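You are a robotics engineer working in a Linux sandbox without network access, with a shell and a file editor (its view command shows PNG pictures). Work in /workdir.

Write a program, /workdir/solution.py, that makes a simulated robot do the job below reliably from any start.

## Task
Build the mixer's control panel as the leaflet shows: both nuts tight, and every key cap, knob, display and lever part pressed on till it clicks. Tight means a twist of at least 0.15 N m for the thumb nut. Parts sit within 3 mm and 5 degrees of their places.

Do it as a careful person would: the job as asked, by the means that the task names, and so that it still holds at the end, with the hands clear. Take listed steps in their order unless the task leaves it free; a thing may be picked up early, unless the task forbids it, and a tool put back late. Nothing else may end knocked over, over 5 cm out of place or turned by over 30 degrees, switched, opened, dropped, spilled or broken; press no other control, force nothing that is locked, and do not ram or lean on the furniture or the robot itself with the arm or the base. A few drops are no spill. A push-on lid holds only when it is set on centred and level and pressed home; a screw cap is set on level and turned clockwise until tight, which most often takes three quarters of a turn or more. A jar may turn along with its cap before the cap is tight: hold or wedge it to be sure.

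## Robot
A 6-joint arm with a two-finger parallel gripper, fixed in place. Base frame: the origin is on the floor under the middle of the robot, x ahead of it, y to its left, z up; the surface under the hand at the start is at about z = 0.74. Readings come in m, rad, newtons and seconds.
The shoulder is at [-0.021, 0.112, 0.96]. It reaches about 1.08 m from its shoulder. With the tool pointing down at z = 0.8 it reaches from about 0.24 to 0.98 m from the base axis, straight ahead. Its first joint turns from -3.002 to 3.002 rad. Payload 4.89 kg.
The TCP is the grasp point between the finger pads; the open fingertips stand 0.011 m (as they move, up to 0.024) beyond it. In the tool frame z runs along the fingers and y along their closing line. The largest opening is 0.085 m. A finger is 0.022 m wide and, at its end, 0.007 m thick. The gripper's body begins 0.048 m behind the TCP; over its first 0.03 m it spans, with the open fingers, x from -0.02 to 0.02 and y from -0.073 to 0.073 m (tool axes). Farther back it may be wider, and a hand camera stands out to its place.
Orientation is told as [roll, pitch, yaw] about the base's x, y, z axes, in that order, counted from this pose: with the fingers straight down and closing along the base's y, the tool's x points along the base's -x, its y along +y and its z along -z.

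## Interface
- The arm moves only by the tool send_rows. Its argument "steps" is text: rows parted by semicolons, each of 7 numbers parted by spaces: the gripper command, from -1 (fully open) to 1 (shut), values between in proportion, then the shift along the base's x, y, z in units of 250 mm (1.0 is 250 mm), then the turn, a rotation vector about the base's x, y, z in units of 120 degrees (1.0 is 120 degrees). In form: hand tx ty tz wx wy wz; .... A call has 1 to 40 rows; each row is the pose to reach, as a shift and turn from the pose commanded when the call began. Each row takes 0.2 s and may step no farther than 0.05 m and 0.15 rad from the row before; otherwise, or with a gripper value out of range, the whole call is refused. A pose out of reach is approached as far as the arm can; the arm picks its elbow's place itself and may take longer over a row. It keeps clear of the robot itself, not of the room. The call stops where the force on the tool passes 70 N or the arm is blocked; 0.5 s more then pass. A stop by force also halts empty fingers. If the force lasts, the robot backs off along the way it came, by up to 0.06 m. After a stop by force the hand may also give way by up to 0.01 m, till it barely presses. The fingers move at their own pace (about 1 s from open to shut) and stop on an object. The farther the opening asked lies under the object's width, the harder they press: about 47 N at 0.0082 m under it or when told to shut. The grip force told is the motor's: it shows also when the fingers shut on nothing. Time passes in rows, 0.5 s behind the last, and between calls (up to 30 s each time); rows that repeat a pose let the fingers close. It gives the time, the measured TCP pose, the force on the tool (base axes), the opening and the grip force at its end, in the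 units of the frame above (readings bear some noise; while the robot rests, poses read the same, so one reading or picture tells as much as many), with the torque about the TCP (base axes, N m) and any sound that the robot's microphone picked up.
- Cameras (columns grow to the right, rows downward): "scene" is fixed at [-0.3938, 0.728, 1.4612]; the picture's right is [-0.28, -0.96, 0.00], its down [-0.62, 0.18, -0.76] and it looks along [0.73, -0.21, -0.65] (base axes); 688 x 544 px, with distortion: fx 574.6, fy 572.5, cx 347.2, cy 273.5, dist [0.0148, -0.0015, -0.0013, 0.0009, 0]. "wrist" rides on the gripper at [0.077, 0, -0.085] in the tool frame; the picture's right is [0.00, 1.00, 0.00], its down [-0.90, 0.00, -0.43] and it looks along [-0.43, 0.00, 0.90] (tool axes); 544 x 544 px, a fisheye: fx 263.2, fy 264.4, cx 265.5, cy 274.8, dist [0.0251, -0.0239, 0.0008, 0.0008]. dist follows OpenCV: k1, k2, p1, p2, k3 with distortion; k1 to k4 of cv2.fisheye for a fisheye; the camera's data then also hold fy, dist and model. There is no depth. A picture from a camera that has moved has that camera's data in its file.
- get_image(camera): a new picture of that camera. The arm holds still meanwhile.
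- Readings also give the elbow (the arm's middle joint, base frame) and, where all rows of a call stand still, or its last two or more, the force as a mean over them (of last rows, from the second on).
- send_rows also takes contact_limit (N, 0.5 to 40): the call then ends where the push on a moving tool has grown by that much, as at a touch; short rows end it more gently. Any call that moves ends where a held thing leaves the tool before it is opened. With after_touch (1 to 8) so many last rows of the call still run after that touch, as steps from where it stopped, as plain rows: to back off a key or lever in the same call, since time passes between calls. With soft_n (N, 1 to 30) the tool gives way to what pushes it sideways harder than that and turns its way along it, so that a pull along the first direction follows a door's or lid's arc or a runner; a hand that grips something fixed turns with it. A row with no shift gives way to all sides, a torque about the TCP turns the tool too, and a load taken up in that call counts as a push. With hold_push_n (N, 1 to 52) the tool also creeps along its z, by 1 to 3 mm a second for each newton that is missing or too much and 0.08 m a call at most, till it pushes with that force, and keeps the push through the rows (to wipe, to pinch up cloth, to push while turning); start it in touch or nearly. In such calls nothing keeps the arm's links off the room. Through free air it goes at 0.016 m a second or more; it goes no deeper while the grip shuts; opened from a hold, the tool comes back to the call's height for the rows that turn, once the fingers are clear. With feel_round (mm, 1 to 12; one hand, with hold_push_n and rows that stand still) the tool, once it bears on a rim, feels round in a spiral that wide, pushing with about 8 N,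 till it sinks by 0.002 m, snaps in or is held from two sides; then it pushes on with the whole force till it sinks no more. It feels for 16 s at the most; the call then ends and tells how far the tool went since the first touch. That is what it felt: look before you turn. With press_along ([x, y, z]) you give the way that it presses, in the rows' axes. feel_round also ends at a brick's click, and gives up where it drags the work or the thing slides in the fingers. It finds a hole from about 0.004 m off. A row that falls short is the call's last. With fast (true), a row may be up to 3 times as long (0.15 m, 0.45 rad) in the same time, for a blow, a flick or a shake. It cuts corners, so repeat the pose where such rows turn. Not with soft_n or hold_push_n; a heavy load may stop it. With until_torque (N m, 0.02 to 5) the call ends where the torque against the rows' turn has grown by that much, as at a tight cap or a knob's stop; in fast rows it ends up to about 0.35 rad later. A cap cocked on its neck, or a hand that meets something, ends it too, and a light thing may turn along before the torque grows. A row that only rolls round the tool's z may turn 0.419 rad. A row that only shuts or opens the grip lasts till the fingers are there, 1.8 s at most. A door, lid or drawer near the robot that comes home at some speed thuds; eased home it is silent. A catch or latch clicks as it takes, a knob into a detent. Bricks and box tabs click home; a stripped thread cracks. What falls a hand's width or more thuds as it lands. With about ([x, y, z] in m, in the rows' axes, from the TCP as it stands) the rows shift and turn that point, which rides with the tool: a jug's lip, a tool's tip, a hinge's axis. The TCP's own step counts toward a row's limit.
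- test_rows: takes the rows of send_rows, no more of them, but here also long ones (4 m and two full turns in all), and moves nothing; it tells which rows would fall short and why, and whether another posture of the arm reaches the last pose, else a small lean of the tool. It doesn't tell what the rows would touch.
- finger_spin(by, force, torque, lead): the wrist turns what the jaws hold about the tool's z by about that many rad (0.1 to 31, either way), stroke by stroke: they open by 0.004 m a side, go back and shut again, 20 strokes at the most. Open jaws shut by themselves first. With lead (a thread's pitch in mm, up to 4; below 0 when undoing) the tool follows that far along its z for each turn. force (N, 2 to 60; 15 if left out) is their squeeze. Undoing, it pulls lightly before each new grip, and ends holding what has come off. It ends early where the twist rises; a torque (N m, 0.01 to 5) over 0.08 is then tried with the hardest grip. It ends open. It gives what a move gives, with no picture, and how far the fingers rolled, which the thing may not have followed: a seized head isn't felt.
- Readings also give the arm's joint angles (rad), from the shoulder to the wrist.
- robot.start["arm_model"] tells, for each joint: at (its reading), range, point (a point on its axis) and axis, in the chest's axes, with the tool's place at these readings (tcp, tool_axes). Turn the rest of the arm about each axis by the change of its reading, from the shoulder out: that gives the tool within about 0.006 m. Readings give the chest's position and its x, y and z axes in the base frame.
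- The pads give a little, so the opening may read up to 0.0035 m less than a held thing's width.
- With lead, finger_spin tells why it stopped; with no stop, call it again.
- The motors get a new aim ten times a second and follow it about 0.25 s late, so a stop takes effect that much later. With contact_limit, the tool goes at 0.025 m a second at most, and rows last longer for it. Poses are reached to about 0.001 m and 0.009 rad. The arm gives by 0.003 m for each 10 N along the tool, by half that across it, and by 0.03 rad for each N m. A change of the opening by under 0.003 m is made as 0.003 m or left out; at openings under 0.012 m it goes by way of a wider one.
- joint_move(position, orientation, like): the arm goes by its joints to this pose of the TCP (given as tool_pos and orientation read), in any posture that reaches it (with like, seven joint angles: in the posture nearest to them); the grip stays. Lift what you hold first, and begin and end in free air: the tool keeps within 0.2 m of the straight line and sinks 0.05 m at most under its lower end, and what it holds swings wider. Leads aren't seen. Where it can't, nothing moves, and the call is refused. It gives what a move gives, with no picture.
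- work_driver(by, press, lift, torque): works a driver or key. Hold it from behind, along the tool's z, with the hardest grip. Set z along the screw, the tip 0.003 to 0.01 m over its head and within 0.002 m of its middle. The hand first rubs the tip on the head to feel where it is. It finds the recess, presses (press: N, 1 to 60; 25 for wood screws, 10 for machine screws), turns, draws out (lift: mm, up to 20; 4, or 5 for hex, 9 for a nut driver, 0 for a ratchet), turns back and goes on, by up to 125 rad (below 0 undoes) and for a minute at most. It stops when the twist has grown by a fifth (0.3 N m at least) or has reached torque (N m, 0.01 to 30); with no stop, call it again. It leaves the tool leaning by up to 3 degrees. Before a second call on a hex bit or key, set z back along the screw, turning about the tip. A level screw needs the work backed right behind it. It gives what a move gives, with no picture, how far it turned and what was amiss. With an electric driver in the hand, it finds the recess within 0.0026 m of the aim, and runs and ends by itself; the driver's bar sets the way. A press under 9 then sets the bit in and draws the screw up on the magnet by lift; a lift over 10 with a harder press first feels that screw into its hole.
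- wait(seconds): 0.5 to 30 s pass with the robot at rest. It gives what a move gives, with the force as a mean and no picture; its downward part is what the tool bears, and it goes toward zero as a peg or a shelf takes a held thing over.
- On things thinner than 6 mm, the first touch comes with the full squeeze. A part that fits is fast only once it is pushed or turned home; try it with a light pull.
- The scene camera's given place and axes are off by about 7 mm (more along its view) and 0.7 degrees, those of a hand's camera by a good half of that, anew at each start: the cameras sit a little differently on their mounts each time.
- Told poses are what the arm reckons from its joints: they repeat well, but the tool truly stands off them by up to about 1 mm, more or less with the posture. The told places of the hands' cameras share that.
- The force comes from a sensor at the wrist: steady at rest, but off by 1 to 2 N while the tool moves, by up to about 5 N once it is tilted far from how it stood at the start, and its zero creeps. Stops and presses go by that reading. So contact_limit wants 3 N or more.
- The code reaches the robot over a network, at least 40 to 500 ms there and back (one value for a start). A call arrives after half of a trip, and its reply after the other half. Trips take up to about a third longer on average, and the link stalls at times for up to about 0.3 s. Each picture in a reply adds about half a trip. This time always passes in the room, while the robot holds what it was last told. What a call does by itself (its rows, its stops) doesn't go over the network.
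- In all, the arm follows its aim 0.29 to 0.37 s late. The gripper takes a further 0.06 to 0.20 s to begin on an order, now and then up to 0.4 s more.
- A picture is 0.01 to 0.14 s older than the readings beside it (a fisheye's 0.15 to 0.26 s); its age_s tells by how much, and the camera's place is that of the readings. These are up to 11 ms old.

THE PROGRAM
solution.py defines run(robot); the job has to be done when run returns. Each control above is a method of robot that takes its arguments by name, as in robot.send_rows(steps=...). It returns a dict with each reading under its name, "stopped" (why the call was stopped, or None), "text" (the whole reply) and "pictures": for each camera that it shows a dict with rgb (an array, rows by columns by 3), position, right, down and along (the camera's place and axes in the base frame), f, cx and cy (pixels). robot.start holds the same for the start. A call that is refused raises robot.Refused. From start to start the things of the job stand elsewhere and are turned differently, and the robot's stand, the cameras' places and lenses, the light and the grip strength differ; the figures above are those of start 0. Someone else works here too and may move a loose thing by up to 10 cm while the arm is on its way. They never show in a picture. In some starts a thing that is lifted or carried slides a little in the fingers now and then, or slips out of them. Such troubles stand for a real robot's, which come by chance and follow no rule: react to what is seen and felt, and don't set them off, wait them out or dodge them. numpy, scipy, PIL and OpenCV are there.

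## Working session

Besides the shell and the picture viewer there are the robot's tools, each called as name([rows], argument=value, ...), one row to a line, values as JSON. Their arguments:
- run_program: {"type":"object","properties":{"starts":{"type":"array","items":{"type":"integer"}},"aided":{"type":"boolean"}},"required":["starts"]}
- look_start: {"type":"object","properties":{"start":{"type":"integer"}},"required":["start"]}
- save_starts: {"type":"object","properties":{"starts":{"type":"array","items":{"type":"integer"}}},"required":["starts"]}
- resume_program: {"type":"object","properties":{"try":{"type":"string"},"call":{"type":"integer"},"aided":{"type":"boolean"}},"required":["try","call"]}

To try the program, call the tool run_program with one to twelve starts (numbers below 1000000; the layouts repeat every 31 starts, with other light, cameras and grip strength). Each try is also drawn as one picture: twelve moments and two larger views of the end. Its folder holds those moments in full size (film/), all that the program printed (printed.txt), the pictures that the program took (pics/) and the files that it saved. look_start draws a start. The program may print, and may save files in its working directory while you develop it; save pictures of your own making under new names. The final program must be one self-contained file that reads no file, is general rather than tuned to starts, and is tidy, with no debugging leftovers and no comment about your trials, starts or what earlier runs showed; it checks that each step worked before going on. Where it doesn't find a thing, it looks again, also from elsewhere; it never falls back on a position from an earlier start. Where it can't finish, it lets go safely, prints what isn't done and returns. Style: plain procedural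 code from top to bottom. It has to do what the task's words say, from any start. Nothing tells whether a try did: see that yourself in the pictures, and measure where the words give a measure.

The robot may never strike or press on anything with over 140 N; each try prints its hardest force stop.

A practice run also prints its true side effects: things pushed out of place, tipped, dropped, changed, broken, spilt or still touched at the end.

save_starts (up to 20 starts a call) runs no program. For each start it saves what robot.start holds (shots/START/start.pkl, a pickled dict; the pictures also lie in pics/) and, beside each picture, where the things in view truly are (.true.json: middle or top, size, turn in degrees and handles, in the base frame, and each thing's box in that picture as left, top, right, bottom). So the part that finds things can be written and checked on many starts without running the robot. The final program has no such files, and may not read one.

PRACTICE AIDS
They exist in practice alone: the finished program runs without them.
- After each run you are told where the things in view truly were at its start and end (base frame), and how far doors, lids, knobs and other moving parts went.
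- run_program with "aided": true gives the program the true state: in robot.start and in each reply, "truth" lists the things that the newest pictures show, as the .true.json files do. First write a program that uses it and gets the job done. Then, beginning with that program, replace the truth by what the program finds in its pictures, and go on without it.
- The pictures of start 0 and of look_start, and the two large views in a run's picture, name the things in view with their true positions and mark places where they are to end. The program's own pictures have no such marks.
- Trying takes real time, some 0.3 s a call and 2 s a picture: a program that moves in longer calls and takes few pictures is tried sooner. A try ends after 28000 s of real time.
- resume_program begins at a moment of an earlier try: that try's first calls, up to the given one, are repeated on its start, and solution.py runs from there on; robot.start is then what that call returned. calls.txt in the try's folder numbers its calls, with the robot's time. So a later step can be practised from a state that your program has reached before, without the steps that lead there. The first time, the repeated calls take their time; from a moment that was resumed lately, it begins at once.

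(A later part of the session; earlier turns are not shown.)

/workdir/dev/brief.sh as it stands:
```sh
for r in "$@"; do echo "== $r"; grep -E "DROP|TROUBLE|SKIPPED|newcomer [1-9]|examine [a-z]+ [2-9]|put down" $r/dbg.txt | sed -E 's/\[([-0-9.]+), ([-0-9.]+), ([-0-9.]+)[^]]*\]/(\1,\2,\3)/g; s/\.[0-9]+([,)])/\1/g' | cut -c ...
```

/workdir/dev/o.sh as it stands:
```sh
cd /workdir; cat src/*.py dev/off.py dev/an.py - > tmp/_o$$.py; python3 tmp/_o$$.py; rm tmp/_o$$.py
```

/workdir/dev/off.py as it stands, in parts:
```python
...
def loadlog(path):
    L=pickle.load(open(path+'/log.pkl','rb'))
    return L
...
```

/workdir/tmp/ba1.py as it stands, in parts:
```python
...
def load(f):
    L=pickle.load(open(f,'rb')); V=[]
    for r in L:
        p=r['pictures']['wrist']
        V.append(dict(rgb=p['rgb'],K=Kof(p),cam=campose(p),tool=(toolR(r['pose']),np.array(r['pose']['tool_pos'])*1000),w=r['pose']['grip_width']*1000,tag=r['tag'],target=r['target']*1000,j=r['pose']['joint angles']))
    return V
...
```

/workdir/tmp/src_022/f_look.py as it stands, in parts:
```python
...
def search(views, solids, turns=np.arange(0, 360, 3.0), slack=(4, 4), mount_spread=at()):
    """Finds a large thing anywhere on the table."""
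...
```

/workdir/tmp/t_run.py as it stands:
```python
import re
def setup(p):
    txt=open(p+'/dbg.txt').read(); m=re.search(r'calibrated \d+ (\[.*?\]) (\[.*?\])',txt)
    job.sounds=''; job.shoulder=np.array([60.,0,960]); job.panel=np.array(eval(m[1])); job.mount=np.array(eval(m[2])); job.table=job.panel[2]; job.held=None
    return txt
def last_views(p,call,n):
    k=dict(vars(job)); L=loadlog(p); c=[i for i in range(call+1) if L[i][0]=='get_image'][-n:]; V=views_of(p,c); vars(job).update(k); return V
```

run_program(starts=[60,88,73,48,87,38,74,33,46,80,51,61])

```text
start 60: the program ran to its end; ended at 1254 s after 454 calls; force stops 0; side effects: none; picture: runs/022_start60/film.png
truly, at the start (base frame, m): panel chassis middle [0.454, 0.567, 0.764], turned 58.0 degrees; face plate middle [0.277, 0.773, 0.756], turned -45.0 degrees; thumb nut middle [0.724, 0.418, 0.748], turned 79.0 degrees; thumb nut middle [0.404, 0.359, 0.748], turned 113.0 degrees; red key cap middle [0.169, 0.541, 0.747], turned -51.0 degrees; red key cap middle [0.281, 0.435, 0.747], turned 99.0 degrees; red key cap middle [0.165, 0.594, 0.747], turned -42.0 degrees; red key cap middle [0.227, 0.574, 0.747], turned -88.0 degrees; green key cap middle [0.425, 0.296, 0.747], turned -44.0 degrees; green key cap middle [0.765, 0.166, 0.747], turned -99.0 degrees; green key cap middle [0.653, 0.099, 0.747], turned 0.0 degrees; green key cap middle [0.639, 0.206, 0.747], turned 5.0 degrees; white key cap middle [0.808, 0.387, 0.747], turned -104.0 degrees; yellow key cap middle [0.484, 0.312, 0.747], turned 93.0 degrees; blue key cap middle [0.564, 0.359, 0.747], turned 21.0 degrees; audio knob middle [0.182, 0.659, 0.749], turned -25.0 degrees
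truly, at the end (base frame, m): panel chassis middle [0.453, 0.566, 0.764], turned 58.0 degrees; face plate middle [0.454, 0.566, 0.789], turned 58.0 degrees; thumb nut middle [0.347, 0.505, 0.784], turned 84.0 degrees; thumb nut middle [0.46, 0.689, 0.784], turned 104.0 degrees; red key cap middle [0.424, 0.505, 0.785], turned -32.0 degrees; red key cap middle [0.41, 0.481, 0.785], turned 57.0 degrees; red key cap middle [0.454, 0.553, 0.785], turned -32.0 degrees; red key cap middle [0.439, 0.529, 0.785], turned -122.0 degrees; green key cap middle [0.447, 0.458, 0.785], turned -32.0 degrees; green key cap middle [0.491, 0.53, 0.785], turned -32.0 degrees; green key cap middle [0.462, 0.482, 0.785], turned 58.0 degrees; green key cap middle [0.477, 0.506, 0.785], turned 58.0 degrees; white key cap middle [0.511, 0.561, 0.785], turned -32.0 degrees; yellow key cap middle [0.527, 0.587, 0.785], turned 149.0 degrees; blue key cap middle [0.481, 0.597, 0.785], turned 58.0 degrees; audio knob middle [0.449, 0.647, 0.786], turned -43.0 degrees
calls 455 real s 2131 in calls 1989

start 88: the program ran to its end; ended at 1508 s after 556 calls; force stops 0; side effects: none; picture: runs/022_start88/film.png
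truly, at the start (base frame, m): panel chassis middle [0.619, 0.561, 0.764], turned -151.0 degrees; face plate middle [0.418, 0.858, 0.756], turned -43.0 degrees; thumb nut middle [0.93, 0.434, 0.748], turned -38.0 degrees; thumb nut middle [0.839, 0.262, 0.748], turned 92.0 degrees; red key cap middle [0.343, 0.55, 0.747], turned -97.0 degrees; red key cap middle [0.469, 0.436, 0.747], turned -122.0 degrees; red key cap middle [0.326, 0.724, 0.747], turned 125.0 degrees; red key cap middle [0.382, 0.639, 0.747], turned -86.0 degrees; green key cap middle [0.812, 0.516, 0.747], turned -62.0 degrees; green key cap middle [0.792, 0.655, 0.747], turned -87.0 degrees; green key cap middle [0.642, 0.371, 0.747], turned -163.0 degrees; green key cap middle [0.768, 0.437, 0.747], turned -39.0 degrees; white key cap middle [0.854, 0.21, 0.747], turned 43.0 degrees; yellow key cap middle [0.607, 0.325, 0.747], turned 2.0 degrees; blue key cap middle [1.024, 0.379, 0.747], turned 175.0 degrees; audio knob middle [0.541, 0.365, 0.749], turned -1.0 degrees
truly, at the end (base frame, m): panel chassis middle [0.619, 0.561, 0.764], turned -151.0 degrees; face plate middle [0.619, 0.56, 0.789], turned -151.0 degrees; thumb nut middle [0.552, 0.458, 0.784], turned 155.0 degrees; thumb nut middle [0.741, 0.562, 0.784], turned 83.0 degrees; red key cap middle [0.674, 0.6, 0.785], turned -151.0 degrees; red key cap middle [0.698, 0.614, 0.785], turned -152.0 degrees; red key cap middle [0.625, 0.573, 0.785], turned 119.0 degrees; red key cap middle [0.649, 0.586, 0.785], turned -151.0 degrees; green key cap middle [0.628, 0.625, 0.785], turned -61.0 degrees; green key cap middle [0.603, 0.611, 0.785], turned 29.0 degrees; green key cap middle [0.677, 0.652, 0.785], turned -151.0 degrees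; green key cap middle [0.652, 0.639, 0.785], turned 29.0 degrees; white key cap middle [0.571, 0.594, 0.785], turned 29.0 degrees; yellow key cap middle [0.545, 0.579, 0.785], turned 29.0 degrees; blue key cap middle [0.579, 0.548, 0.785], turned -150.0 degrees; audio knob middle [0.613, 0.505, 0.786], turned 0.0 degrees
calls 557 real s 2413 in calls 2236

start 73: the program ran to its end; ended at 1585 s after 657 calls; force stops 0; side effects: none; picture: runs/022_start73/film.png
truly, at the start (base frame, m): panel chassis middle [0.556, 0.547, 0.764], turned -53.0 degrees; face plate middle [0.341, 0.915, 0.756], turned 144.0 degrees; thumb nut middle [0.458, 0.37, 0.748], turned 128.0 degrees; thumb nut middle [0.798, 0.243, 0.748], turned 64.0 degrees; red key cap middle [0.318, 0.63, 0.747], turned -84.0 degrees; red key cap middle [0.263, 0.679, 0.747], turned 28.0 degrees; red key cap middle [0.296, 0.577, 0.747], turned -152.0 degrees; red key cap middle [0.389, 0.658, 0.747], turned -26.0 degrees; green key cap middle [0.746, 0.226, 0.747], turned -170.0 degrees; green key cap middle [0.948, 0.56, 0.747], turned -9.0 degrees; green key cap middle [0.703, 0.648, 0.747], turned 85.0 degrees; green key cap middle [0.39, 0.479, 0.747], turned -167.0 degrees; white key cap middle [0.752, 0.481, 0.747], turned -83.0 degrees; yellow key cap middle [0.763, 0.588, 0.747], turned 91.0 degrees; blue key cap middle [0.61, 0.675, 0.747], turned 106.0 degrees; audio knob middle [0.502, 0.793, 0.749], turned -149.0 degrees
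truly, at the end (base frame, m): panel chassis middle [0.556, 0.547, 0.764], turned -52.0 degrees; face plate middle [0.557, 0.547, 0.789], turned -52.0 degrees; thumb nut middle [0.536, 0.668, 0.784], turned -169.0 degrees; thumb nut middle [0.668, 0.497, 0.784], turned -1.0 degrees; red key cap middle [0.509, 0.595, 0.785], turned -52.0 degrees; red key cap middle [0.526, 0.573, 0.785], turned 128.0 degrees; red key cap middle [0.492, 0.618, 0.785], turned -52.0 degrees; red key cap middle [0.543, 0.551, 0.785], turned 128.0 degrees; green key cap middle [0.474, 0.569, 0.785], turned -53.0 degrees; green key cap middle [0.508, 0.524, 0.785], turned 128.0 degrees; green key cap middle [0.491, 0.546, 0.785], turned 128.0 degrees; green key cap middle [0.457, 0.591, 0.785], turned -53.0 degrees; white key cap middle [0.531, 0.495, 0.785], turned -143.0 degrees; yellow key cap middle [0.549, 0.471, 0.785], turned 37.0 degrees; blue key cap middle [0.575, 0.51, 0.785], turned 38.0 degrees; audio knob middle [0.633, 0.523, 0.786], turned 99.0 degrees
calls 658 real s 2421 in calls 2224

start 48: the program ran to its end; ended at 1289 s after 453 calls; force stops 0; side effects: none; picture: runs/022_start48/film.png
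truly, at the start (base frame, m): panel chassis middle [0.541, 0.61, 0.764], turned 121.0 degrees; face plate middle [0.339, 0.864, 0.756], turned -44.0 degrees; thumb nut middle [0.443, 0.499, 0.748], turned 101.0 degrees; thumb nut middle [0.431, 0.45, 0.748], turned 52.0 degrees; red key cap middle [0.172, 0.775, 0.747], turned 55.0 degrees; red key cap middle [0.211, 0.815, 0.747], turned 18.0 degrees; red key cap middle [0.095, 0.742, 0.747], turned -95.0 degrees; red key cap middle [0.196, 0.692, 0.747], turned 178.0 degrees; green key cap middle [0.768, 0.504, 0.747], turned -87.0 degrees; green key cap middle [0.656, 0.288, 0.747], turned -61.0 degrees; green key cap middle [0.636, 0.343, 0.747], turned 168.0 degrees; green key cap middle [0.564, 0.785, 0.747], turned 149.0 degrees; white key cap middle [0.407, 0.534, 0.747], turned -85.0 degrees; yellow key cap middle [0.566, 0.341, 0.747], turned 2.0 degrees; blue key cap middle [0.816, 0.38, 0.747], turned 13.0 degrees; audio knob middle [0.128, 0.798, 0.749], turned 71.0 degrees
truly, at the end (base frame, m): panel chassis middle [0.541, 0.61, 0.764], turned 121.0 degrees; face plate middle [0.541, 0.611, 0.789], turned 121.0 degrees; thumb nut middle [0.436, 0.674, 0.784], turned 143.0 degrees; thumb nut middle [0.546, 0.488, 0.784], turned 62.0 degrees; red key cap middle [0.567, 0.581, 0.785], turned 30.0 degrees; red key cap middle [0.553, 0.605, 0.785], turned 30.0 degrees; red key cap middle [0.582, 0.557, 0.785], turned -60.0 degrees; red key cap middle [0.596, 0.533, 0.785], turned -150.0 degrees; green key cap middle [0.605, 0.603, 0.785], turned 31.0 degrees; green key cap middle [0.634, 0.555, 0.785], turned 31.0 degrees; green key cap middle [0.619, 0.579, 0.785], turned -60.0 degrees; green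 key cap middle [0.591, 0.627, 0.785], turned -149.0 degrees; white key cap middle [0.572, 0.659, 0.785], turned -59.0 degrees; yellow key cap middle [0.557, 0.685, 0.785], turned 121.0 degrees; blue key cap middle [0.527, 0.65, 0.785], turned 120.0 degrees; audio knob middle [0.468, 0.644, 0.786], turned 99.0 degrees
calls 454 real s 2061 in calls 1910

start 87: the program ran to its end; ended at 1557 s after 598 calls; force stops 0; side effects: none; picture: runs/022_start87/film.png
truly, at the start (base frame, m): panel chassis middle [0.548, 0.514, 0.764], turned 129.0 degrees; face plate middle [0.343, 0.802, 0.756], turned -42.0 degrees; thumb nut middle [0.763, 0.509, 0.748], turned 140.0 degrees; thumb nut middle [0.927, 0.543, 0.748], turned 137.0 degrees; red key cap middle [0.225, 0.629, 0.747], turned -103.0 degrees; red key cap middle [0.153, 0.735, 0.747], turned 156.0 degrees; red key cap middle [0.233, 0.715, 0.747], turned 142.0 degrees; red key cap middle [0.662, 0.619, 0.747], turned 140.0 degrees; green key cap middle [0.722, 0.281, 0.747], turned -136.0 degrees; green key cap middle [0.764, 0.32, 0.747], turned -178.0 degrees; green key cap middle [0.603, 0.652, 0.747], turned 154.0 degrees; green key cap middle [0.545, 0.759, 0.747], turned -123.0 degrees; white key cap middle [0.64, 0.341, 0.747], turned 140.0 degrees; yellow key cap middle [0.832, 0.523, 0.747], turned 4.0 degrees; blue key cap middle [0.679, 0.378, 0.747], turned -92.0 degrees; audio knob middle [0.354, 0.474, 0.749], turned 73.0 degrees
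truly, at the end (base frame, m): panel chassis middle [0.548, 0.514, 0.764], turned 129.0 degrees; face plate middle [0.548, 0.514, 0.789], turned 129.0 degrees; thumb nut middle [0.571, 0.394, 0.784], turned -21.0 degrees; thumb nut middle [0.435, 0.562, 0.784], turned -143.0 degrees; red key cap middle [0.614, 0.445, 0.785], turned 129.0 degrees; red key cap middle [0.578, 0.489, 0.785], turned -141.0 degrees; red key cap middle [0.596, 0.467, 0.785], turned 39.0 degrees; red key cap middle [0.561, 0.511, 0.785], turned 39.0 degrees; green key cap middle [0.648, 0.473, 0.785], turned 129.0 degrees; green key cap middle [0.63, 0.495, 0.785], turned 129.0 degrees; green key cap middle [0.613, 0.517, 0.785], turned 39.0 degrees; green key cap middle [0.595, 0.538, 0.785], turned 129.0 degrees; white key cap middle [0.572, 0.567, 0.785], turned 129.0 degrees; yellow key cap middle [0.553, 0.591, 0.785], turned 129.0 degrees; blue key cap middle [0.528, 0.551, 0.785], turned -51.0 degrees; audio knob middle [0.492, 0.51, 0.786], turned 143.0 degrees
calls 599 real s 2470 in calls 2296

start 38: the program ran to its end; ended at 1300 s after 498 calls; force stops 0; side effects: none; picture: runs/022_start38/film.png
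truly, at the start (base frame, m): panel chassis middle [0.48, 0.611, 0.764], turned 44.0 degrees; face plate middle [0.356, 0.896, 0.756], turned 64.0 degrees; thumb nut middle [0.564, 0.485, 0.748], turned 84.0 degrees; thumb nut middle [0.574, 0.537, 0.748], turned 41.0 degrees; red key cap middle [0.189, 0.599, 0.747], turned 151.0 degrees; red key cap middle [0.182, 0.782, 0.747], turned -24.0 degrees; red key cap middle [0.366, 0.436, 0.747], turned 130.0 degrees; red key cap middle [0.246, 0.542, 0.747], turned -128.0 degrees; green key cap middle [0.774, 0.461, 0.747], turned 148.0 degrees; green key cap middle [0.647, 0.588, 0.747], turned -176.0 degrees; green key cap middle [0.696, 0.182, 0.747], turned -145.0 degrees; green key cap middle [0.645, 0.415, 0.747], turned -16.0 degrees; white key cap middle [0.919, 0.371, 0.747], turned 41.0 degrees; yellow key cap middle [0.736, 0.34, 0.747], turned 95.0 degrees; blue key cap middle [0.592, 0.376, 0.747], turned -145.0 degrees; audio knob middle [0.445, 0.322, 0.749], turned -8.0 degrees
truly, at the end (base frame, m): panel chassis middle [0.476, 0.613, 0.764], turned 44.0 degrees; face plate middle [0.475, 0.614, 0.789], turned 44.0 degrees; thumb nut middle [0.358, 0.58, 0.784], turned -70.0 degrees; thumb nut middle [0.514, 0.73, 0.784], turned 9.0 degrees; red key cap middle [0.454, 0.58, 0.785], turned 134.0 degrees; red key cap middle [0.474, 0.6, 0.785], turned -46.0 degrees; red key cap middle [0.413, 0.541, 0.785], turned 134.0 degrees; red key cap middle [0.434, 0.561, 0.785], turned -136.0 degrees; green key cap middle [0.504, 0.568, 0.785], turned 134.0 degrees; green key cap middle [0.484, 0.548, 0.785], turned -136.0 degrees; green key cap middle [0.444, 0.51, 0.785], turned -136.0 degrees; green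 key cap middle [0.464, 0.529, 0.785], turned -46.0 degrees; white key cap middle [0.531, 0.594, 0.785], turned 44.0 degrees; yellow key cap middle [0.553, 0.614, 0.785], turned 134.0 degrees; blue key cap middle [0.511, 0.636, 0.785], turned -136.0 degrees; audio knob middle [0.467, 0.668, 0.786], turned -16.0 degrees
calls 499 real s 2120 in calls 1970

start 74: the program ran to its end; ended at 1335 s after 516 calls; force stops 0; side effects: none; picture: runs/022_start74/film.png
truly, at the start (base frame, m): panel chassis middle [0.553, 0.541, 0.764], turned -133.0 degrees; face plate middle [0.248, 0.868, 0.756], turned -47.0 degrees; thumb nut middle [0.559, 0.764, 0.748], turned 174.0 degrees; thumb nut middle [0.622, 0.305, 0.748], turned -85.0 degrees; red key cap middle [0.295, 0.545, 0.747], turned 38.0 degrees; red key cap middle [0.151, 0.71, 0.747], turned -35.0 degrees; red key cap middle [0.11, 0.813, 0.747], turned -103.0 degrees; red key cap middle [0.333, 0.618, 0.747], turned 26.0 degrees; green key cap middle [0.76, 0.329, 0.747], turned 7.0 degrees; green key cap middle [0.803, 0.441, 0.747], turned -162.0 degrees; green key cap middle [0.551, 0.288, 0.747], turned 55.0 degrees; green key cap middle [0.871, 0.459, 0.747], turned -140.0 degrees; white key cap middle [0.35, 0.704, 0.747], turned 7.0 degrees; yellow key cap middle [0.776, 0.518, 0.747], turned -31.0 degrees; blue key cap middle [0.797, 0.373, 0.747], turned 105.0 degrees; audio knob middle [0.442, 0.894, 0.749], turned 103.0 degrees
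truly, at the end (base frame, m): panel chassis middle [0.551, 0.539, 0.764], turned -134.0 degrees; face plate middle [0.551, 0.539, 0.789], turned -134.0 degrees; thumb nut middle [0.517, 0.421, 0.784], turned 146.0 degrees; thumb nut middle [0.667, 0.576, 0.784], turned -79.0 degrees; red key cap middle [0.611, 0.613, 0.785], turned 46.0 degrees; red key cap middle [0.572, 0.572, 0.785], turned -43.0 degrees; red key cap middle [0.552, 0.552, 0.785], turned -134.0 degrees; red key cap middle [0.591, 0.593, 0.785], turned 46.0 degrees; green key cap middle [0.56, 0.623, 0.785], turned 46.0 degrees; green key cap middle [0.54, 0.603, 0.785], turned -134.0 degrees; green key cap middle [0.579, 0.643, 0.785], turned 46.0 degrees; green key cap middle [0.521, 0.583, 0.785], turned -134.0 degrees; white key cap middle [0.495, 0.556, 0.785], turned -44.0 degrees; yellow key cap middle [0.474, 0.535, 0.785], turned -44.0 degrees; blue key cap middle [0.516, 0.515, 0.785], turned 136.0 degrees; audio knob middle [0.538, 0.459, 0.786], turned 72.0 degrees
calls 517 real s 2304 in calls 2133

start 33: the program ran to its end; ended at 1610 s after 636 calls; force stops 0; side effects: none; picture: runs/022_start33/film.png
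truly, at the start (base frame, m): panel chassis middle [0.567, 0.543, 0.764], turned -45.0 degrees; face plate middle [0.392, 0.918, 0.756], turned -41.0 degrees; thumb nut middle [0.728, 0.588, 0.748], turned -118.0 degrees; thumb nut middle [0.47, 0.371, 0.748], turned -158.0 degrees; red key cap middle [0.338, 0.6, 0.747], turned -170.0 degrees; red key cap middle [0.173, 0.776, 0.747], turned 84.0 degrees; red key cap middle [0.344, 0.688, 0.747], turned 78.0 degrees; red key cap middle [0.399, 0.477, 0.747], turned -87.0 degrees; green key cap middle [0.889, 0.318, 0.747], turned -28.0 degrees; green key cap middle [0.48, 0.464, 0.747], turned 87.0 degrees; green key cap middle [0.824, 0.41, 0.747], turned -52.0 degrees; green key cap middle [0.668, 0.379, 0.747], turned 155.0 degrees; white key cap middle [0.664, 0.646, 0.747], turned -132.0 degrees; yellow key cap middle [0.708, 0.15, 0.747], turned 23.0 degrees; blue key cap middle [0.721, 0.431, 0.747], turned 3.0 degrees; audio knob middle [0.531, 0.332, 0.749], turned 149.0 degrees
truly, at the end (base frame, m): panel chassis middle [0.571, 0.546, 0.764], turned -42.0 degrees; face plate middle [0.572, 0.546, 0.789], turned -42.0 degrees; thumb nut middle [0.69, 0.516, 0.784], turned 145.0 degrees; thumb nut middle [0.53, 0.661, 0.784], turned 102.0 degrees; red key cap middle [0.516, 0.585, 0.785], turned 48.0 degrees; red key cap middle [0.558, 0.547, 0.785], turned -42.0 degrees; red key cap middle [0.537, 0.566, 0.785], turned -43.0 degrees; red key cap middle [0.496, 0.604, 0.785], turned 138.0 degrees; green key cap middle [0.528, 0.515, 0.785], turned -132.0 degrees; green key cap middle [0.466, 0.571, 0.785], turned -43.0 degrees; green key cap middle [0.508, 0.534, 0.785], turned -132.0 degrees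; green key cap middle [0.487, 0.552, 0.785], turned 138.0 degrees; white key cap middle [0.556, 0.49, 0.785], turned 48.0 degrees; yellow key cap middle [0.578, 0.47, 0.785], turned -42.0 degrees; blue key cap middle [0.596, 0.512, 0.785], turned -42.0 degrees; audio knob middle [0.626, 0.558, 0.786], turned 73.0 degrees
calls 637 real s 2531 in calls 2337

start 46: the program ran to its end; ended at 24 s after 19 calls; force stops 0; side effects: none; picture: runs/022_start46/film.png
truly, at the start (base frame, m): panel chassis middle [0.437, 0.612, 0.764], turned -45.0 degrees; face plate middle [0.203, 0.976, 0.756], turned -47.0 degrees; thumb nut middle [0.454, 0.784, 0.748], turned -9.0 degrees; thumb nut middle [0.659, 0.526, 0.748], turned 115.0 degrees; red key cap middle [0.181, 0.594, 0.747], turned 47.0 degrees; red key cap middle [0.107, 0.836, 0.747], turned -152.0 degrees; red key cap middle [0.341, 0.825, 0.747], turned -137.0 degrees; red key cap middle [0.378, 0.484, 0.747], turned -27.0 degrees; green key cap middle [0.668, 0.623, 0.747], turned -54.0 degrees; green key cap middle [0.722, 0.484, 0.747], turned -140.0 degrees; green key cap middle [0.479, 0.737, 0.747], turned -84.0 degrees; green key cap middle [0.718, 0.343, 0.747], turned -157.0 degrees; white key cap middle [0.461, 0.365, 0.747], turned 125.0 degrees; yellow key cap middle [0.755, 0.412, 0.747], turned -18.0 degrees; blue key cap middle [0.578, 0.465, 0.747], turned -99.0 degrees; audio knob middle [0.277, 0.557, 0.749], turned -164.0 degrees
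truly, at the end (base frame, m): panel chassis middle [0.437, 0.612, 0.764], turned -45.0 degrees; face plate middle [0.203, 0.976, 0.756], turned -47.0 degrees; thumb nut middle [0.454, 0.784, 0.748], turned -9.0 degrees; thumb nut middle [0.659, 0.526, 0.748], turned 115.0 degrees; red key cap middle [0.181, 0.594, 0.747], turned 47.0 degrees; red key cap middle [0.107, 0.836, 0.747], turned -152.0 degrees; red key cap middle [0.341, 0.825, 0.747], turned -137.0 degrees; red key cap middle [0.378, 0.484, 0.747], turned -27.0 degrees; green key cap middle [0.668, 0.623, 0.747], turned -54.0 degrees; green key cap middle [0.722, 0.484, 0.747], turned -140.0 degrees; green key cap middle [0.479, 0.737, 0.747], turned -84.0 degrees; green key cap middle [0.718, 0.343, 0.747], turned -157.0 degrees; white key cap middle [0.461, 0.365, 0.747], turned 125.0 degrees; yellow key cap middle [0.755, 0.412, 0.747], turned -18.0 degrees; blue key cap middle [0.578, 0.465, 0.747], turned -99.0 degrees; audio knob middle [0.277, 0.557, 0.749], turned -164.0 degrees
Stopped because a move fell short: out of reach. Not fitted: face plate, nut, nut, red, red, red, red, green, green, green, green, blue, white, yellow, knob, knob, display, stem, grip.
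calls 20 real s 19 in calls 19

start 80: the program ran to its end; ended at 1808 s after 721 calls; force stops 0; side effects: none; picture: runs/022_start80/film.png
truly, at the start (base frame, m): panel chassis middle [0.495, 0.608, 0.764], turned -45.0 degrees; face plate middle [0.299, 0.951, 0.756], turned -36.0 degrees; thumb nut middle [0.674, 0.521, 0.748], turned 153.0 degrees; thumb nut middle [0.387, 0.449, 0.748], turned -140.0 degrees; red key cap middle [0.541, 0.839, 0.747], turned -2.0 degrees; red key cap middle [0.21, 0.84, 0.747], turned 57.0 degrees; red key cap middle [0.191, 0.653, 0.747], turned 13.0 degrees; red key cap middle [0.287, 0.638, 0.747], turned -134.0 degrees; green key cap middle [0.566, 0.403, 0.747], turned -175.0 degrees; green key cap middle [0.836, 0.489, 0.747], turned -133.0 degrees; green key cap middle [0.42, 0.47, 0.747], turned 133.0 degrees; green key cap middle [0.592, 0.239, 0.747], turned -67.0 degrees; white key cap middle [0.648, 0.434, 0.747], turned 103.0 degrees; yellow key cap middle [0.611, 0.352, 0.747], turned -131.0 degrees; blue key cap middle [0.712, 0.378, 0.747], turned -50.0 degrees; audio knob middle [0.681, 0.587, 0.749], turned 141.0 degrees
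truly, at the end (base frame, m): panel chassis middle [0.494, 0.608, 0.764], turned -45.0 degrees; face plate middle [0.494, 0.609, 0.789], turned -45.0 degrees; thumb nut middle [0.459, 0.725, 0.784], turned -118.0 degrees; thumb nut middle [0.611, 0.572, 0.784], turned -81.0 degrees; red key cap middle [0.481, 0.61, 0.785], turned -45.0 degrees; red key cap middle [0.461, 0.63, 0.785], turned 135.0 degrees; red key cap middle [0.421, 0.67, 0.785], turned 135.0 degrees; red key cap middle [0.441, 0.65, 0.785], turned -45.0 degrees; green key cap middle [0.43, 0.599, 0.785], turned -45.0 degrees; green key cap middle [0.449, 0.579, 0.785], turned -45.0 degrees; green key cap middle [0.41, 0.619, 0.785], turned -135.0 degrees; green key cap middle [0.39, 0.639, 0.785], turned 44.0 degrees; white key cap middle [0.475, 0.553, 0.785], turned 45.0 degrees; yellow key cap middle [0.497, 0.532, 0.785], turned 135.0 degrees; blue key cap middle [0.517, 0.573, 0.785], turned -45.0 degrees; audio knob middle [0.549, 0.618, 0.786], turned 52.0 degrees
calls 722 real s 2625 in calls 2417

start 51: the program ran to its end; ended at 1316 s after 509 calls; force stops 0; side effects: none; picture: runs/022_start51/film.png
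truly, at the start (base frame, m): panel chassis middle [0.466, 0.575, 0.764], turned -43.0 degrees; face plate middle [0.229, 0.79, 0.756], turned -52.0 degrees; thumb nut middle [0.721, 0.469, 0.748], turned 93.0 degrees; thumb nut middle [0.505, 0.266, 0.748], turned 98.0 degrees; red key cap middle [0.054, 0.733, 0.747], turned 4.0 degrees; red key cap middle [0.48, 0.805, 0.747], turned -53.0 degrees; red key cap middle [0.245, 0.523, 0.747], turned 164.0 degrees; red key cap middle [0.2, 0.57, 0.747], turned -23.0 degrees; green key cap middle [0.913, 0.451, 0.747], turned -19.0 degrees; green key cap middle [0.756, 0.419, 0.747], turned 148.0 degrees; green key cap middle [0.863, 0.481, 0.747], turned -91.0 degrees; green key cap middle [0.347, 0.478, 0.747], turned -20.0 degrees; white key cap middle [0.751, 0.499, 0.747], turned 43.0 degrees; yellow key cap middle [0.651, 0.439, 0.747], turned -107.0 degrees; blue key cap middle [0.564, 0.709, 0.747], turned 77.0 degrees; audio knob middle [0.154, 0.652, 0.749], turned 23.0 degrees
truly, at the end (base frame, m): panel chassis middle [0.465, 0.574, 0.764], turned -43.0 degrees; face plate middle [0.466, 0.574, 0.789], turned -43.0 degrees; thumb nut middle [0.584, 0.543, 0.784], turned 9.0 degrees; thumb nut middle [0.426, 0.69, 0.784], turned -170.0 degrees; red key cap middle [0.431, 0.595, 0.785], turned 47.0 degrees; red key cap middle [0.452, 0.576, 0.785], turned 137.0 degrees; red key cap middle [0.39, 0.633, 0.785], turned -133.0 degrees; red key cap middle [0.411, 0.614, 0.785], turned 47.0 degrees; green key cap middle [0.422, 0.544, 0.785], turned -133.0 degrees; green key cap middle [0.381, 0.582, 0.785], turned -133.0 degrees; green key cap middle [0.401, 0.563, 0.785], turned 47.0 degrees; green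 key cap middle [0.36, 0.601, 0.785], turned 47.0 degrees; white key cap middle [0.449, 0.519, 0.785], turned -43.0 degrees; yellow key cap middle [0.471, 0.498, 0.785], turned 137.0 degrees; blue key cap middle [0.49, 0.541, 0.785], turned -43.0 degrees; audio knob middle [0.52, 0.586, 0.786], turned -97.0 degrees
calls 510 real s 2217 in calls 2069

start 61: the program ran to its end; ended at 1433 s after 477 calls; force stops 0; side effects: none; picture: runs/022_start61/film.png
truly, at the start (base frame, m): panel chassis middle [0.566, 0.537, 0.764], turned -45.0 degrees; face plate middle [0.374, 0.793, 0.756], turned -48.0 degrees; thumb nut middle [0.756, 0.292, 0.748], turned -170.0 degrees; thumb nut middle [0.713, 0.607, 0.748], turned 82.0 degrees; red key cap middle [0.481, 0.453, 0.747], turned -139.0 degrees; red key cap middle [0.315, 0.68, 0.747], turned -7.0 degrees; red key cap middle [0.359, 0.523, 0.747], turned 163.0 degrees; red key cap middle [0.337, 0.561, 0.747], turned 148.0 degrees; green key cap middle [0.797, 0.209, 0.747], turned -117.0 degrees; green key cap middle [0.543, 0.345, 0.747], turned 119.0 degrees; green key cap middle [0.673, 0.305, 0.747], turned 152.0 degrees; green key cap middle [0.68, 0.661, 0.747], turned -66.0 degrees; white key cap middle [0.523, 0.403, 0.747], turned -159.0 degrees; yellow key cap middle [0.843, 0.314, 0.747], turned -158.0 degrees; blue key cap middle [0.869, 0.373, 0.747], turned 108.0 degrees; audio knob middle [0.6, 0.694, 0.749], turned 56.0 degrees
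truly, at the end (base frame, m): panel chassis middle [0.565, 0.536, 0.764], turned -45.0 degrees; face plate middle [0.565, 0.535, 0.789], turned -45.0 degrees; thumb nut middle [0.53, 0.654, 0.784], turned 99.0 degrees; thumb nut middle [0.682, 0.5, 0.784], turned -82.0 degrees; red key cap middle [0.512, 0.578, 0.785], turned 135.0 degrees; red key cap middle [0.551, 0.539, 0.785], turned -136.0 degrees; red key cap middle [0.492, 0.598, 0.785], turned 134.0 degrees; red key cap middle [0.532, 0.559, 0.785], turned 45.0 degrees; green key cap middle [0.5, 0.528, 0.785], turned -135.0 degrees; green key cap middle [0.461, 0.568, 0.785], turned -135.0 degrees; green key cap middle [0.481, 0.548, 0.785], turned 45.0 degrees; green key cap middle [0.52, 0.508, 0.785], turned -135.0 degrees; white key cap middle [0.546, 0.481, 0.785], turned 135.0 degrees; yellow key cap middle [0.567, 0.46, 0.785], turned 134.0 degrees; blue key cap middle [0.588, 0.502, 0.785], turned 45.0 degrees; audio knob middle [0.644, 0.522, 0.786], turned -33.0 degrees
calls 478 real s 2289 in calls 2140
```

```bash
cd /workdir; cat runs/022_start46/dbg.txt; cut -c1-260 runs/022_start46/calls.txt; (cat tmp/t_run.py; cat <<'E'
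L=loadlog('runs/022_start46')
for i,(n,k,r) in enumerate(L[:8]):
    print(i,n,{a:(b[:60] if isinstance(b,str) else b) for a,b in k.items()}); print('   ',r.get('text','')[:900].replace('\n',' | '))
E
) | dev/o.sh; bash dev/brief.sh runs/022*
```

```text
[1] TROUBLE a move fell short: out of reach
[3] TROUBLE a move fell short: out of reach
[5] TROUBLE a move fell short: out of reach
[7] TROUBLE a move fell short: out of reach
[9] TROUBLE a move fell short: out of reach
[11] TROUBLE a move fell short: out of reach
[13] TROUBLE a move fell short: out of reach
[15] TROUBLE a move fell short: out of reach
[17] TROUBLE a move fell short: out of reach
1 1.8 s send_rows
2 3.1 s send_rows
3 4.3 s send_rows
4 5.6 s send_rows
5 6.8 s send_rows
6 8.2 s send_rows
7 9.3 s send_rows
8 10.7 s send_rows
9 11.9 s send_rows
10 13.2 s send_rows
11 14.4 s send_rows
12 15.7 s send_rows
13 16.9 s send_rows
14 18.2 s send_rows
15 19.4 s send_rows
16 20.8 s send_rows
17 21.9 s send_rows
18 23.3 s send_rows
19 24.2 s send_rows
0 start {}
    time: 0.0 | tool_pos: [-0.0647, 0.4455, 1.0772] | orientation: [0.002, -0.002, 0.0] | wrist_force: [0.0, 0.0, 0.0] | moment: [0.0, 0.0, 0.0] | grip_width: 0.0853 | finger_force: 0.2 | joint angles: [1.55, -0.105, 0.0, 1.838, 1.735, 1.573, 1.55] | elbow: [0.0522, -0.0439, 1.383] | chest position: [-0.0, 0.0, 0.9601] | chest axes: [[1.0, 0.0004, 0.0], [-0.0004, 1.0, 0.0], [0.0, 0.0, 1.0]]
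1 send_rows {'steps': '0.294118 0.000000 0.000000 -0.028800 0.000000 0.000000 0.000'}
    time: 1.8 | tool_pos: [0.0723, 0.3918, 1.0695] | orientation: [0.003, -0.001, 0.047] | wrist_force: [-0.2, -0.1, 0.0] | moment: [0.02, -0.02, -0.02] | grip_width: 0.0303 | finger_force: 0.1 | joint angles: [1.192, -0.288, 0.0, 2.002, 1.719, 1.571, 1.143] | elbow: [0.0089, -0.1088, 1.3681] | out of reach, approached as far as the arm can: row 5 (row 5: the arm would meet the robot's body; short by 0.026 m and 0.0 rad) | joints allow a turn about the tool's z of: [1.92, -4.189] | chest position: [-0.0, 0.0, 0.9601] | chest axes: [[1.0, -0.0001, 0.0], [0.0001, 1.0, 0.0], [0.0, 0.0, 1.0]]
2 send_rows {'steps': '0.294118 0.000000 0.000000 0.000000 0.000000 0.000000 0.0000'}
    time: 3.1 | tool_pos: [0.0721, 0.392, 1.0696] | orientation: [0.004, -0.005, 0.047] | wrist_force: [-0.2, -0.2, -0.1] | mean force: [-0.15, -0.2, -0.09] | moment: [0.01, -0.01, -0.02] | grip_width: 0.0303 | finger_force: 0.0 | joint angles: [1.194, -0.286, 0.0, 2.002, 1.719, 1.574, 1.145] | elbow: [0.0089, -0.1088, 1.3681] | joints allow a turn about the tool's z of: [1.92, -4.189] | chest position: [-0.0, 0.0, 0.9601] | chest axes: [[1.0, 0.0, 0.0], [0.0, 1.0, 0.0], [0.0, 0.0, 1.0]]
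3 send_rows {'steps': '0.294118 0.000000 0.000000 0.001600 0.000000 0.000000 0.0000'}
    time: 4.3 | tool_pos: [0.072, 0.392, 1.0708] | orientation: [0.004, -0.005, 0.047] | wrist_force: [-0.2, -0.1, -0.5] | moment: [0.03, -0.02, -0.01] | grip_width: 0.0303 | finger_force: 0.1 | joint angles: [1.194, -0.286, 0.0, 2.0, 1.717, 1.574, 1.145] | elbow: [0.0089, -0.1088, 1.3681] | out of reach, approached as far as the arm can: row 2 (row 2: the arm would meet the robot's body; short by 0.042 m and 0.017 rad) | joints allow a turn about the tool's z of: [1.92, -4.189] | chest position: [-0.0, 0.0, 0.9601] | chest axes: [[1.0, 0.0, 0.0], [0.0, 1.0, 0.0], [0.0, 0.0, 1.0]]
4 send_rows {'steps': '0.294118 0.000000 0.000000 0.000000 0.000000 0.000000 0.0000'}
    time: 5.6 | tool_pos: [0.072, 0.392, 1.0707] | orientation: [0.004, -0.005, 0.047] | wrist_force: [0.0, 0.2, -0.4] | mean force: [-0.18, 0.07, -0.3] | moment: [-0.02, 0.01, -0.02] | grip_width: 0.0303 | finger_force: 0.0 | joint angles: [1.194, -0.286, 0.0, 2.0, 1.717, 1.574, 1.145] | elbow: [0.0089, -0.1088, 1.3681] | joints allow a turn about the tool's z of: [1.92, -4.189] | chest position: [-0.0, 0.0, 0.9601] | chest axes: [[1.0, 0.0, 0.0], [0.0, 1.0, 0.0], [0.0, 0.0, 1.0]]
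5 send_rows {'steps': '0.294118 0.000000 0.000000 -0.002800 0.000000 0.000000 0.000'}
    time: 6.8 | tool_pos: [0.072, 0.392, 1.0695] | orientation: [0.004, -0.005, 0.047] | wrist_force: [-0.2, 0.1, -0.1] | moment: [0.0, -0.05, 0.0] | grip_width: 0.0303 | finger_force: 0.0 | joint angles: [1.194, -0.286, 0.0, 2.002, 1.719, 1.574, 1.145] | elbow: [0.0089, -0.1088, 1.3681] | out of reach, approached as far as the arm can: row 2 (row 2: the arm would meet the robot's body; short by 0.042 m and 0.017 rad) | joints allow a turn about the tool's z of: [1.92, -4.189] | chest position: [-0.0, 0.0, 0.9601] | chest axes: [[1.0, 0.0, 0.0], [0.0, 1.0, 0.0], [0.0, 0.0, 1.0]]
6 send_rows {'steps': '0.294118 0.000000 0.000000 0.000000 0.000000 0.000000 0.0000'}
    time: 8.2 | tool_pos: [0.072, 0.392, 1.0695] | orientation: [0.004, -0.005, 0.047] | wrist_force: [-0.2, -0.2, -0.2] | mean force: [-0.08, 0.11, -0.07] | moment: [0.03, -0.03, 0.01] | grip_width: 0.0303 | finger_force: 0.0 | joint angles: [1.194, -0.286, 0.0, 2.002, 1.719, 1.574, 1.145] | elbow: [0.0089, -0.1088, 1.3681] | joints allow a turn about the tool's z of: [1.92, -4.189] | chest position: [-0.0, 0.0, 0.9601] | chest axes: [[1.0, 0.0, 0.0], [0.0, 1.0, 0.0], [0.0, 0.0, 1.0]]
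7 send_rows {'steps': '0.294118 0.000000 0.000000 0.002000 0.000000 0.000000 0.0000'}
    time: 9.3 | tool_pos: [0.072, 0.392, 1.0695] | orientation: [0.004, -0.005, 0.047] | wrist_force: [-0.1, 0.4, -0.1] | moment: [-0.06, -0.02, 0.0] | grip_width: 0.0303 | finger_force: 0.1 | joint angles: [1.194, -0.286, 0.0, 2.002, 1.719, 1.574, 1.145] | elbow: [0.0089, -0.1088, 1.3681] | out of reach, approached as far as the arm can: row 2 (row 2: the arm would meet the robot's body; short by 0.042 m and 0.017 rad) | joints allow a turn about the tool's z of: [1.92, -4.189] | chest position: [-0.0, 0.0, 0.9601] | chest axes: [[1.0, 0.0, 0.0], [0.0, 1.0, 0.0], [0.0, 0.0, 1.0]]
== runs/022_start33
[281] TROUBLE a move fell short: stopped in row 5: the held thing left the tool; the commanded pose is now the measured one
[300] examine nut 5 (697,657,738) white2 0.85 1.10 | white0 0.86 0.86 | white1 0.61 0.50 |
[309] put down white 2 (773,480,738) (0,0,0)
[321] examine white 5 (773,481,738) white2 0.81 1.06 | white0 0.85 0.85 | white1 0.53 0.53 |
[331] put down white 1 (789,455,738) (0,0,1)
[343] examine white 5 (789,454,738) white1 0.71 0.96 | white1 0.69 0.57 | white0 0.51 0.51 |
[352] put down white 0 (773,480,738) (-0,0,1)
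[364] examine white 5 (772,480,738) white0 0.83 0.83 | white2 0.76 0.64 | white1 0.56 0.48 |
[415] TROUBLE the part has slid in the fingers
[420] put down knob 0 (723,447,738) (0,0,-5)
[436] examine knob 5 (725,448,738) knob1 0.92 1.17 | knob1 0.68 0.55 | knob0 0.48 0.48 |
[447] put down knob 1 (723,447,738) (-0,0,0)
[459] examine knob 5 (723,447,738) knob1 0.83 1.08 | knob1 0.80 0.68 | knob0 0.45 0.45 |
[470] put down knob 0 (723,447,738) (0,-0,0)
[482] examine knob 5 (723,446,738) knob0 0.95 0.95 | knob2 0.98 0.86 | knob1 0.48 0.48 |
[513] examine knob 5 (596,307,738) knob0 0.28 0.28 | knob1 0.29 0.22 | knob1 0.29 0.20 |
[523] examine knob 5 (178,641,738) knob0 1.00 1.00 | knob2 1.00 0.88 | stem1 0.27 0.52 |
[553] put down display 0 (868,294,738) (0,0,-3)
[592] put down stem 0 (619,349,738) (0,-0,2)
== runs/022_start38
[85] TROUBLE the grasp missed
[303] put down white 0 (845,349,739) (0,-0,-0)
[316] TROUBLE the part has slid in the fingers
[321] put down white 0 (587,546,739) (-0,0,-0)
[337] examine white 5 (584,548,739) white0 0.71 0.71 | white2 0.70 0.58 | white1 0.64 0.53 |
[453] put down stem 0 (505,401,739) (0,-0,2)
== runs/022_start46
[1] TROUBLE a move fell short: out of reach
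[3] TROUBLE a move fell short: out of reach
[5] TROUBLE a move fell short: out of reach
[7] TROUBLE a move fell short: out of reach
[9] TROUBLE a move fell short: out of reach
[11] TROUBLE a move fell short: out of reach
[13] TROUBLE a move fell short: out of reach
[15] TROUBLE a move fell short: out of reach
[17] TROUBLE a move fell short: out of reach
== runs/022_start48
[248] put down green 0 (409,785,739) (-0,0,0)
[405] put down stem 0 (718,552,739) (0,-0,3)
== runs/022_start51
[168] TROUBLE the grasp missed
[245] put down green 0 (804,430,739) (0,0,0)
[278] put down green 0 (819,403,739) (-0,0,0)
[433] put down stem 1 (463,759,739) (0,0,0)
[445] examine stem 5 (463,760,739) stem1 0.65 0.90 | grip0 0.40 0.40 | stem0 0.32 0.32 |
[456] put down stem 0 (463,759,739) (-0,0,1)
[468] examine stem 5 (466,758,739) stem0 0.72 0.72 | stem1 0.38 0.33 | grip0 0.32 0.32 |
== runs/022_start60
[67] TROUBLE the grasp missed
[409] put down stem 0 (501,344,740) (0,0,2)
== runs/022_start61
[85] TROUBLE a move fell short: stopped in row 8: the held thing left the tool; the commanded pose is now the measured one
[104] examine nut 5 (704,571,739) nut0 0.86 1.04 | nut2 0.46 0.64 | nut0 0.64 0.55 |
[395] put down display 0 (743,333,739) (-0,0,0)
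[430] put down stem 0 (614,320,739) (0,-0,1)
== runs/022_start73
[231] put down green 0 (657,618,739) (0,-0,0)
[264] put down green 0 (804,430,739) (0,-0,-0)
[276] examine green 5 (804,429,739) green0 0.95 0.95 | green2 0.94 0.84 | green1 0.67 0.63 |
[344] put down yellow 0 (718,552,739) (0,-0,-0)
[428] examine display 5 (562,288,739) display0 0.99 0.99 | stem1 0.54 0.42 | stem1 0.50 0.38 |
[438] examine stem 5 (621,334,739) stem1 0.68 0.93 | grip0 0.50 0.50 | stem1 0.53 0.41 |
[448] examine grip 5 (682,272,739) grip0 0.77 0.77 | stem1 0.47 0.72 | stem1 0.42 0.35 |
[471] examine grip 5 (555,315,739) display0 0.48 0.48 | grip0 0.37 0.37 | stem1 0.54 0.42 |
[496] examine knob 5 (502,792,739) knob0 1.00 1.00 | knob2 1.00 0.88 | stem1 0.49 0.74 |
[548] put down stem 0 (666,350,739) (0,0,3)
[557] TROUBLE a move fell short: stopped in row 3: the held thing left the tool; the commanded pose is now the measured one
[573] TROUBLE a move fell short: out of reach
[577] TROUBLE a move fell short: out of reach
[581] TROUBLE a move fell short: out of reach
[585] TROUBLE a move fell short: out of reach
[602] put down stem 0 (809,215,739) (0,-0,30)
[618] examine stem 5 (810,215,739) stem0 0.79 0.79 | stem1 0.57 0.44 | stem1 0.54 0.42 |
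== runs/022_start74
[48] TROUBLE the chassis or the face plate has been moved
[113] put down nut 0 (463,759,739) (-0,0,-2)
[283] TROUBLE the grasp missed
[403] put down knob 0 (409,785,739) (0,-0,-0)
[467] put down stem 0 (410,605,739) (0,-0,1)
== runs/022_start80
[64] TROUBLE a move fell short: stopped in row 9: the held thing left the tool; the commanded pose is now the measured one
[83] examine nut 5 (383,522,738) nut2 0.85 1.03 | nut0 0.55 0.72 | nut0 0.50 0.68 |
[88] TROUBLE the grasp missed
[103] examine nut 5 (673,520,738) nut0 0.83 1.01 | nut0 0.54 0.72 | nut2 0.50 0.68 |
[133] examine nut 5 (391,533,738) nut2 0.85 1.02 | nut0 0.49 0.67 | nut0 0.48 0.66 |
[142] put down nut 1 (388,525,738) (0,-0,0)
[154] examine nut 5 (387,524,738) nut1 0.68 1.03 | nut1 0.47 0.83 | nut0 0.60 0.62 |
[163] put down nut 0 (388,525,738) (-0,0,1)
[175] examine nut 5 (388,526,738) nut0 0.84 1.02 | nut2 0.43 0.61 | nut0 0.56 0.50 |
[202] TROUBLE a move fell short: stopped in row 3: the held thing left the tool; the commanded pose is now the measured one
[221] examine red 5 (197,648,738) red0 0.84 0.84 | red2 0.80 0.68 | red1 0.59 0.53 |
[251] examine red 5 (286,637,738) red0 0.91 0.91 | red2 0.89 0.77 | red1 0.59 0.54 |
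[280] examine red 5 (209,840,738) red0 0.84 0.84 | red2 0.82 0.71 | red1 0.52 0.44 |
[308] examine red 5 (540,838,738) red0 0.92 0.92 | red2 0.91 0.79 | red1 0.65 0.65 |
[313] TROUBLE the grasp missed
[330] examine red 5 (449,852,738) red0 0.90 0.90 | red2 0.89 0.78 | red1 0.64 0.64 |
[339] put down red 0 (409,785,738) (0,0,0)
[351] examine red 5 (409,785,738) red0 0.86 0.86 | red2 0.83 0.71 | red1 0.62 0.55 |
[440] put down green 0 (789,455,738) (-0,-0,0)
[450] TROUBLE a move fell short: stopped in row 9: the held thing left the tool; the commanded pose is now the measured one
[469] examine green 5 (699,508,738) green1 0.86 1.11 | green1 0.86 0.79 | green0 0.64 0.64 |
[478] put down green 1 (705,504,738) (-0,-0,0)
[490] examine green 5 (706,504,738) green1 0.90 0.90 | green1 0.90 0.86 | green0 0.64 0.64 |
[499] put down green 0 (690,492,738) (0,-0,0)
[511] examine green 5 (690,491,738) green0 0.93 0.93 | green2 0.91 0.79 | green1 0.56 0.48 |
[663] put down stem 1 (718,552,738) (-0,-0,0)
[676] put down stem 0 (718,552,738) (-0,0,2)
== runs/022_start87
[92] put down nut 0 (789,455,739) (-0,0,0)
[164] TROUBLE a move fell short: stopped in row 5: the held thing left the tool; the commanded pose is now the measured one
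[183] examine red 5 (133,737,739) red1 0.87 1.12 | red1 0.81 0.74 | red0 0.67 0.67 |
[194] put down red 0 (168,772,739) (-0,0,1)
[206] examine red 5 (167,773,739) red0 0.88 0.88 | red2 0.87 0.76 | red1 0.61 0.52 |
[235] examine red 5 (661,619,739) red0 0.95 0.95 | red2 0.92 0.82 | red1 0.70 0.63 |
[363] TROUBLE a move fell short: stopped in row 4: the held thing left the tool; the commanded pose is now the measured one
[382] examine white 5 (657,327,739) white1 0.75 1.00 | white1 0.76 0.64 | white0 0.59 0.59 |
[392] put down white 0 (671,297,739) (0,-0,1)
[404] examine white 5 (670,297,739) white0 0.89 0.89 | white2 0.87 0.75 | white1 0.62 0.49 |
[433] put down yellow 0 (773,480,739) (0,0,0)
[536] put down stem 1 (789,455,739) (0,0,-0)
[550] put down stem 0 (789,455,739) (-0,-0,2)
== runs/022_start88
[44] TROUBLE the chassis or the face plate has been moved
[107] put down nut 0 (857,322,739) (0,0,0)
[261] put down green 0 (772,480,739) (-0,-0,-0)
[294] put down green 0 (739,493,739) (0,-0,-0)
[327] put down blue 0 (857,322,739) (0,0,0)
[463] put down stem 1 (868,294,739) (-0,-0,-0)
[473] TROUBLE a move fell short: stopped in row 2: the held thing left the tool; the commanded pose is now the measured one
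[492] examine stem 5 (874,303,739) stem1 0.65 0.65 | stem0 0.53 0.53 | stem1 0.61 0.48 |
[501] put down stem 0 (868,294,739) (0,-0,2)
[513] examine stem 5 (869,291,739) stem0 0.76 0.76 | stem1 0.51 0.47 | grip0 0.45 0.45 |
```

```bash
cd /workdir; (cat tmp/t_run.py; cat <<'E'
import glob,pickle,os
seen={}
for d in sorted(glob.glob('runs/0*')):
    if os.path.exists(d+'/log.pkl') and re.search(r'start(\d+)',d):
        st=int(re.search(r'start(\d+)',d)[1])
        if st in seen: continue
        r=pickle.load(open(d+'/log.pkl','rb'))[0][2]
        if r['time']>0: continue
        seen[st]=r
for st in sorted(seen,key=lambda s:(s%31,s)):
    r=seen[st]; p=np.array(r['tool_pos'])*1000
    print(st,st%31,p.round(),np.round(np.degrees(r['orientation'])),'r %.0f b %.0f'%(np.hypot(p[0]-60,p[1]),np.degrees(np.arctan2(p[1],p[0]-60))),np.round(r['joint angles'],2)[[0,1,3,4,6]])
L=loadlog('runs/022_start73')
for i in range(555,592):
    n,k,r=L[i]
    if n!='get_image': print(i,n,len(k.get('steps','').split(';')),np.round(np.array(r['tool_pos'])*1000),np.round(np.degrees(r['orientation'])),[l for l in r['text'].split('\n') if 'reach' in l or 'stopped' in l])
E
) | dev/o.sh | cut -c1-250; sed -n '/^\[548\]/,/^\[618\]/p' runs/022_start73/dbg.txt | cut -c1-200
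```

```text
[548] put down stem 0 [666.12, 350.1, 739.47, 180.0, 0.0, 0.0] [0.35, 0.1, 3.19, -0.24, -0.01, -0.09]
[552] examine stem 1 [669.81, 350.44, 739.47, 179.93, -0.0, 0.0] stem0 0.86 0.86 |
[556] took stem [0.39, 0.46, -0.39, -0.05, -0.23, -0.0] 18.1
[557] TROUBLE a move fell short: stopped in row 3: the held thing left the tool; the commanded pose is now the measured one
[573] TROUBLE a move fell short: out of reach
[577] TROUBLE a move fell short: out of reach
[581] TROUBLE a move fell short: out of reach
[585] TROUBLE a move fell short: out of reach
[602] put down stem 0 [809.68, 215.1, 739.47, 16.0, 0.0, 0.0] [0.44, -0.0, 30.4, -0.13, 0.4, 0.0]
[608] follow [-0.16, 0.13, -0.04] 0.9
[608] newcomer 0 False False
[618] examine stem 5 [810.09, 215.2, 739.47, 15.21, -0.0, 0.0] stem0 0.79 0.79 | stem1 0.57 0.44 | stem1 0.54 0.42 |Traceback (most recent call last):
  File "/workdir/tmp/_o7523.py", line 1684, in <module>
    r=pickle.load(open(d+'/log.pkl','rb'))[0][2]
      ~~~~~~~~~~~~~~~~~~~~~~~~~~~~~~~~~~~~~~~^^^
KeyError: 2
```

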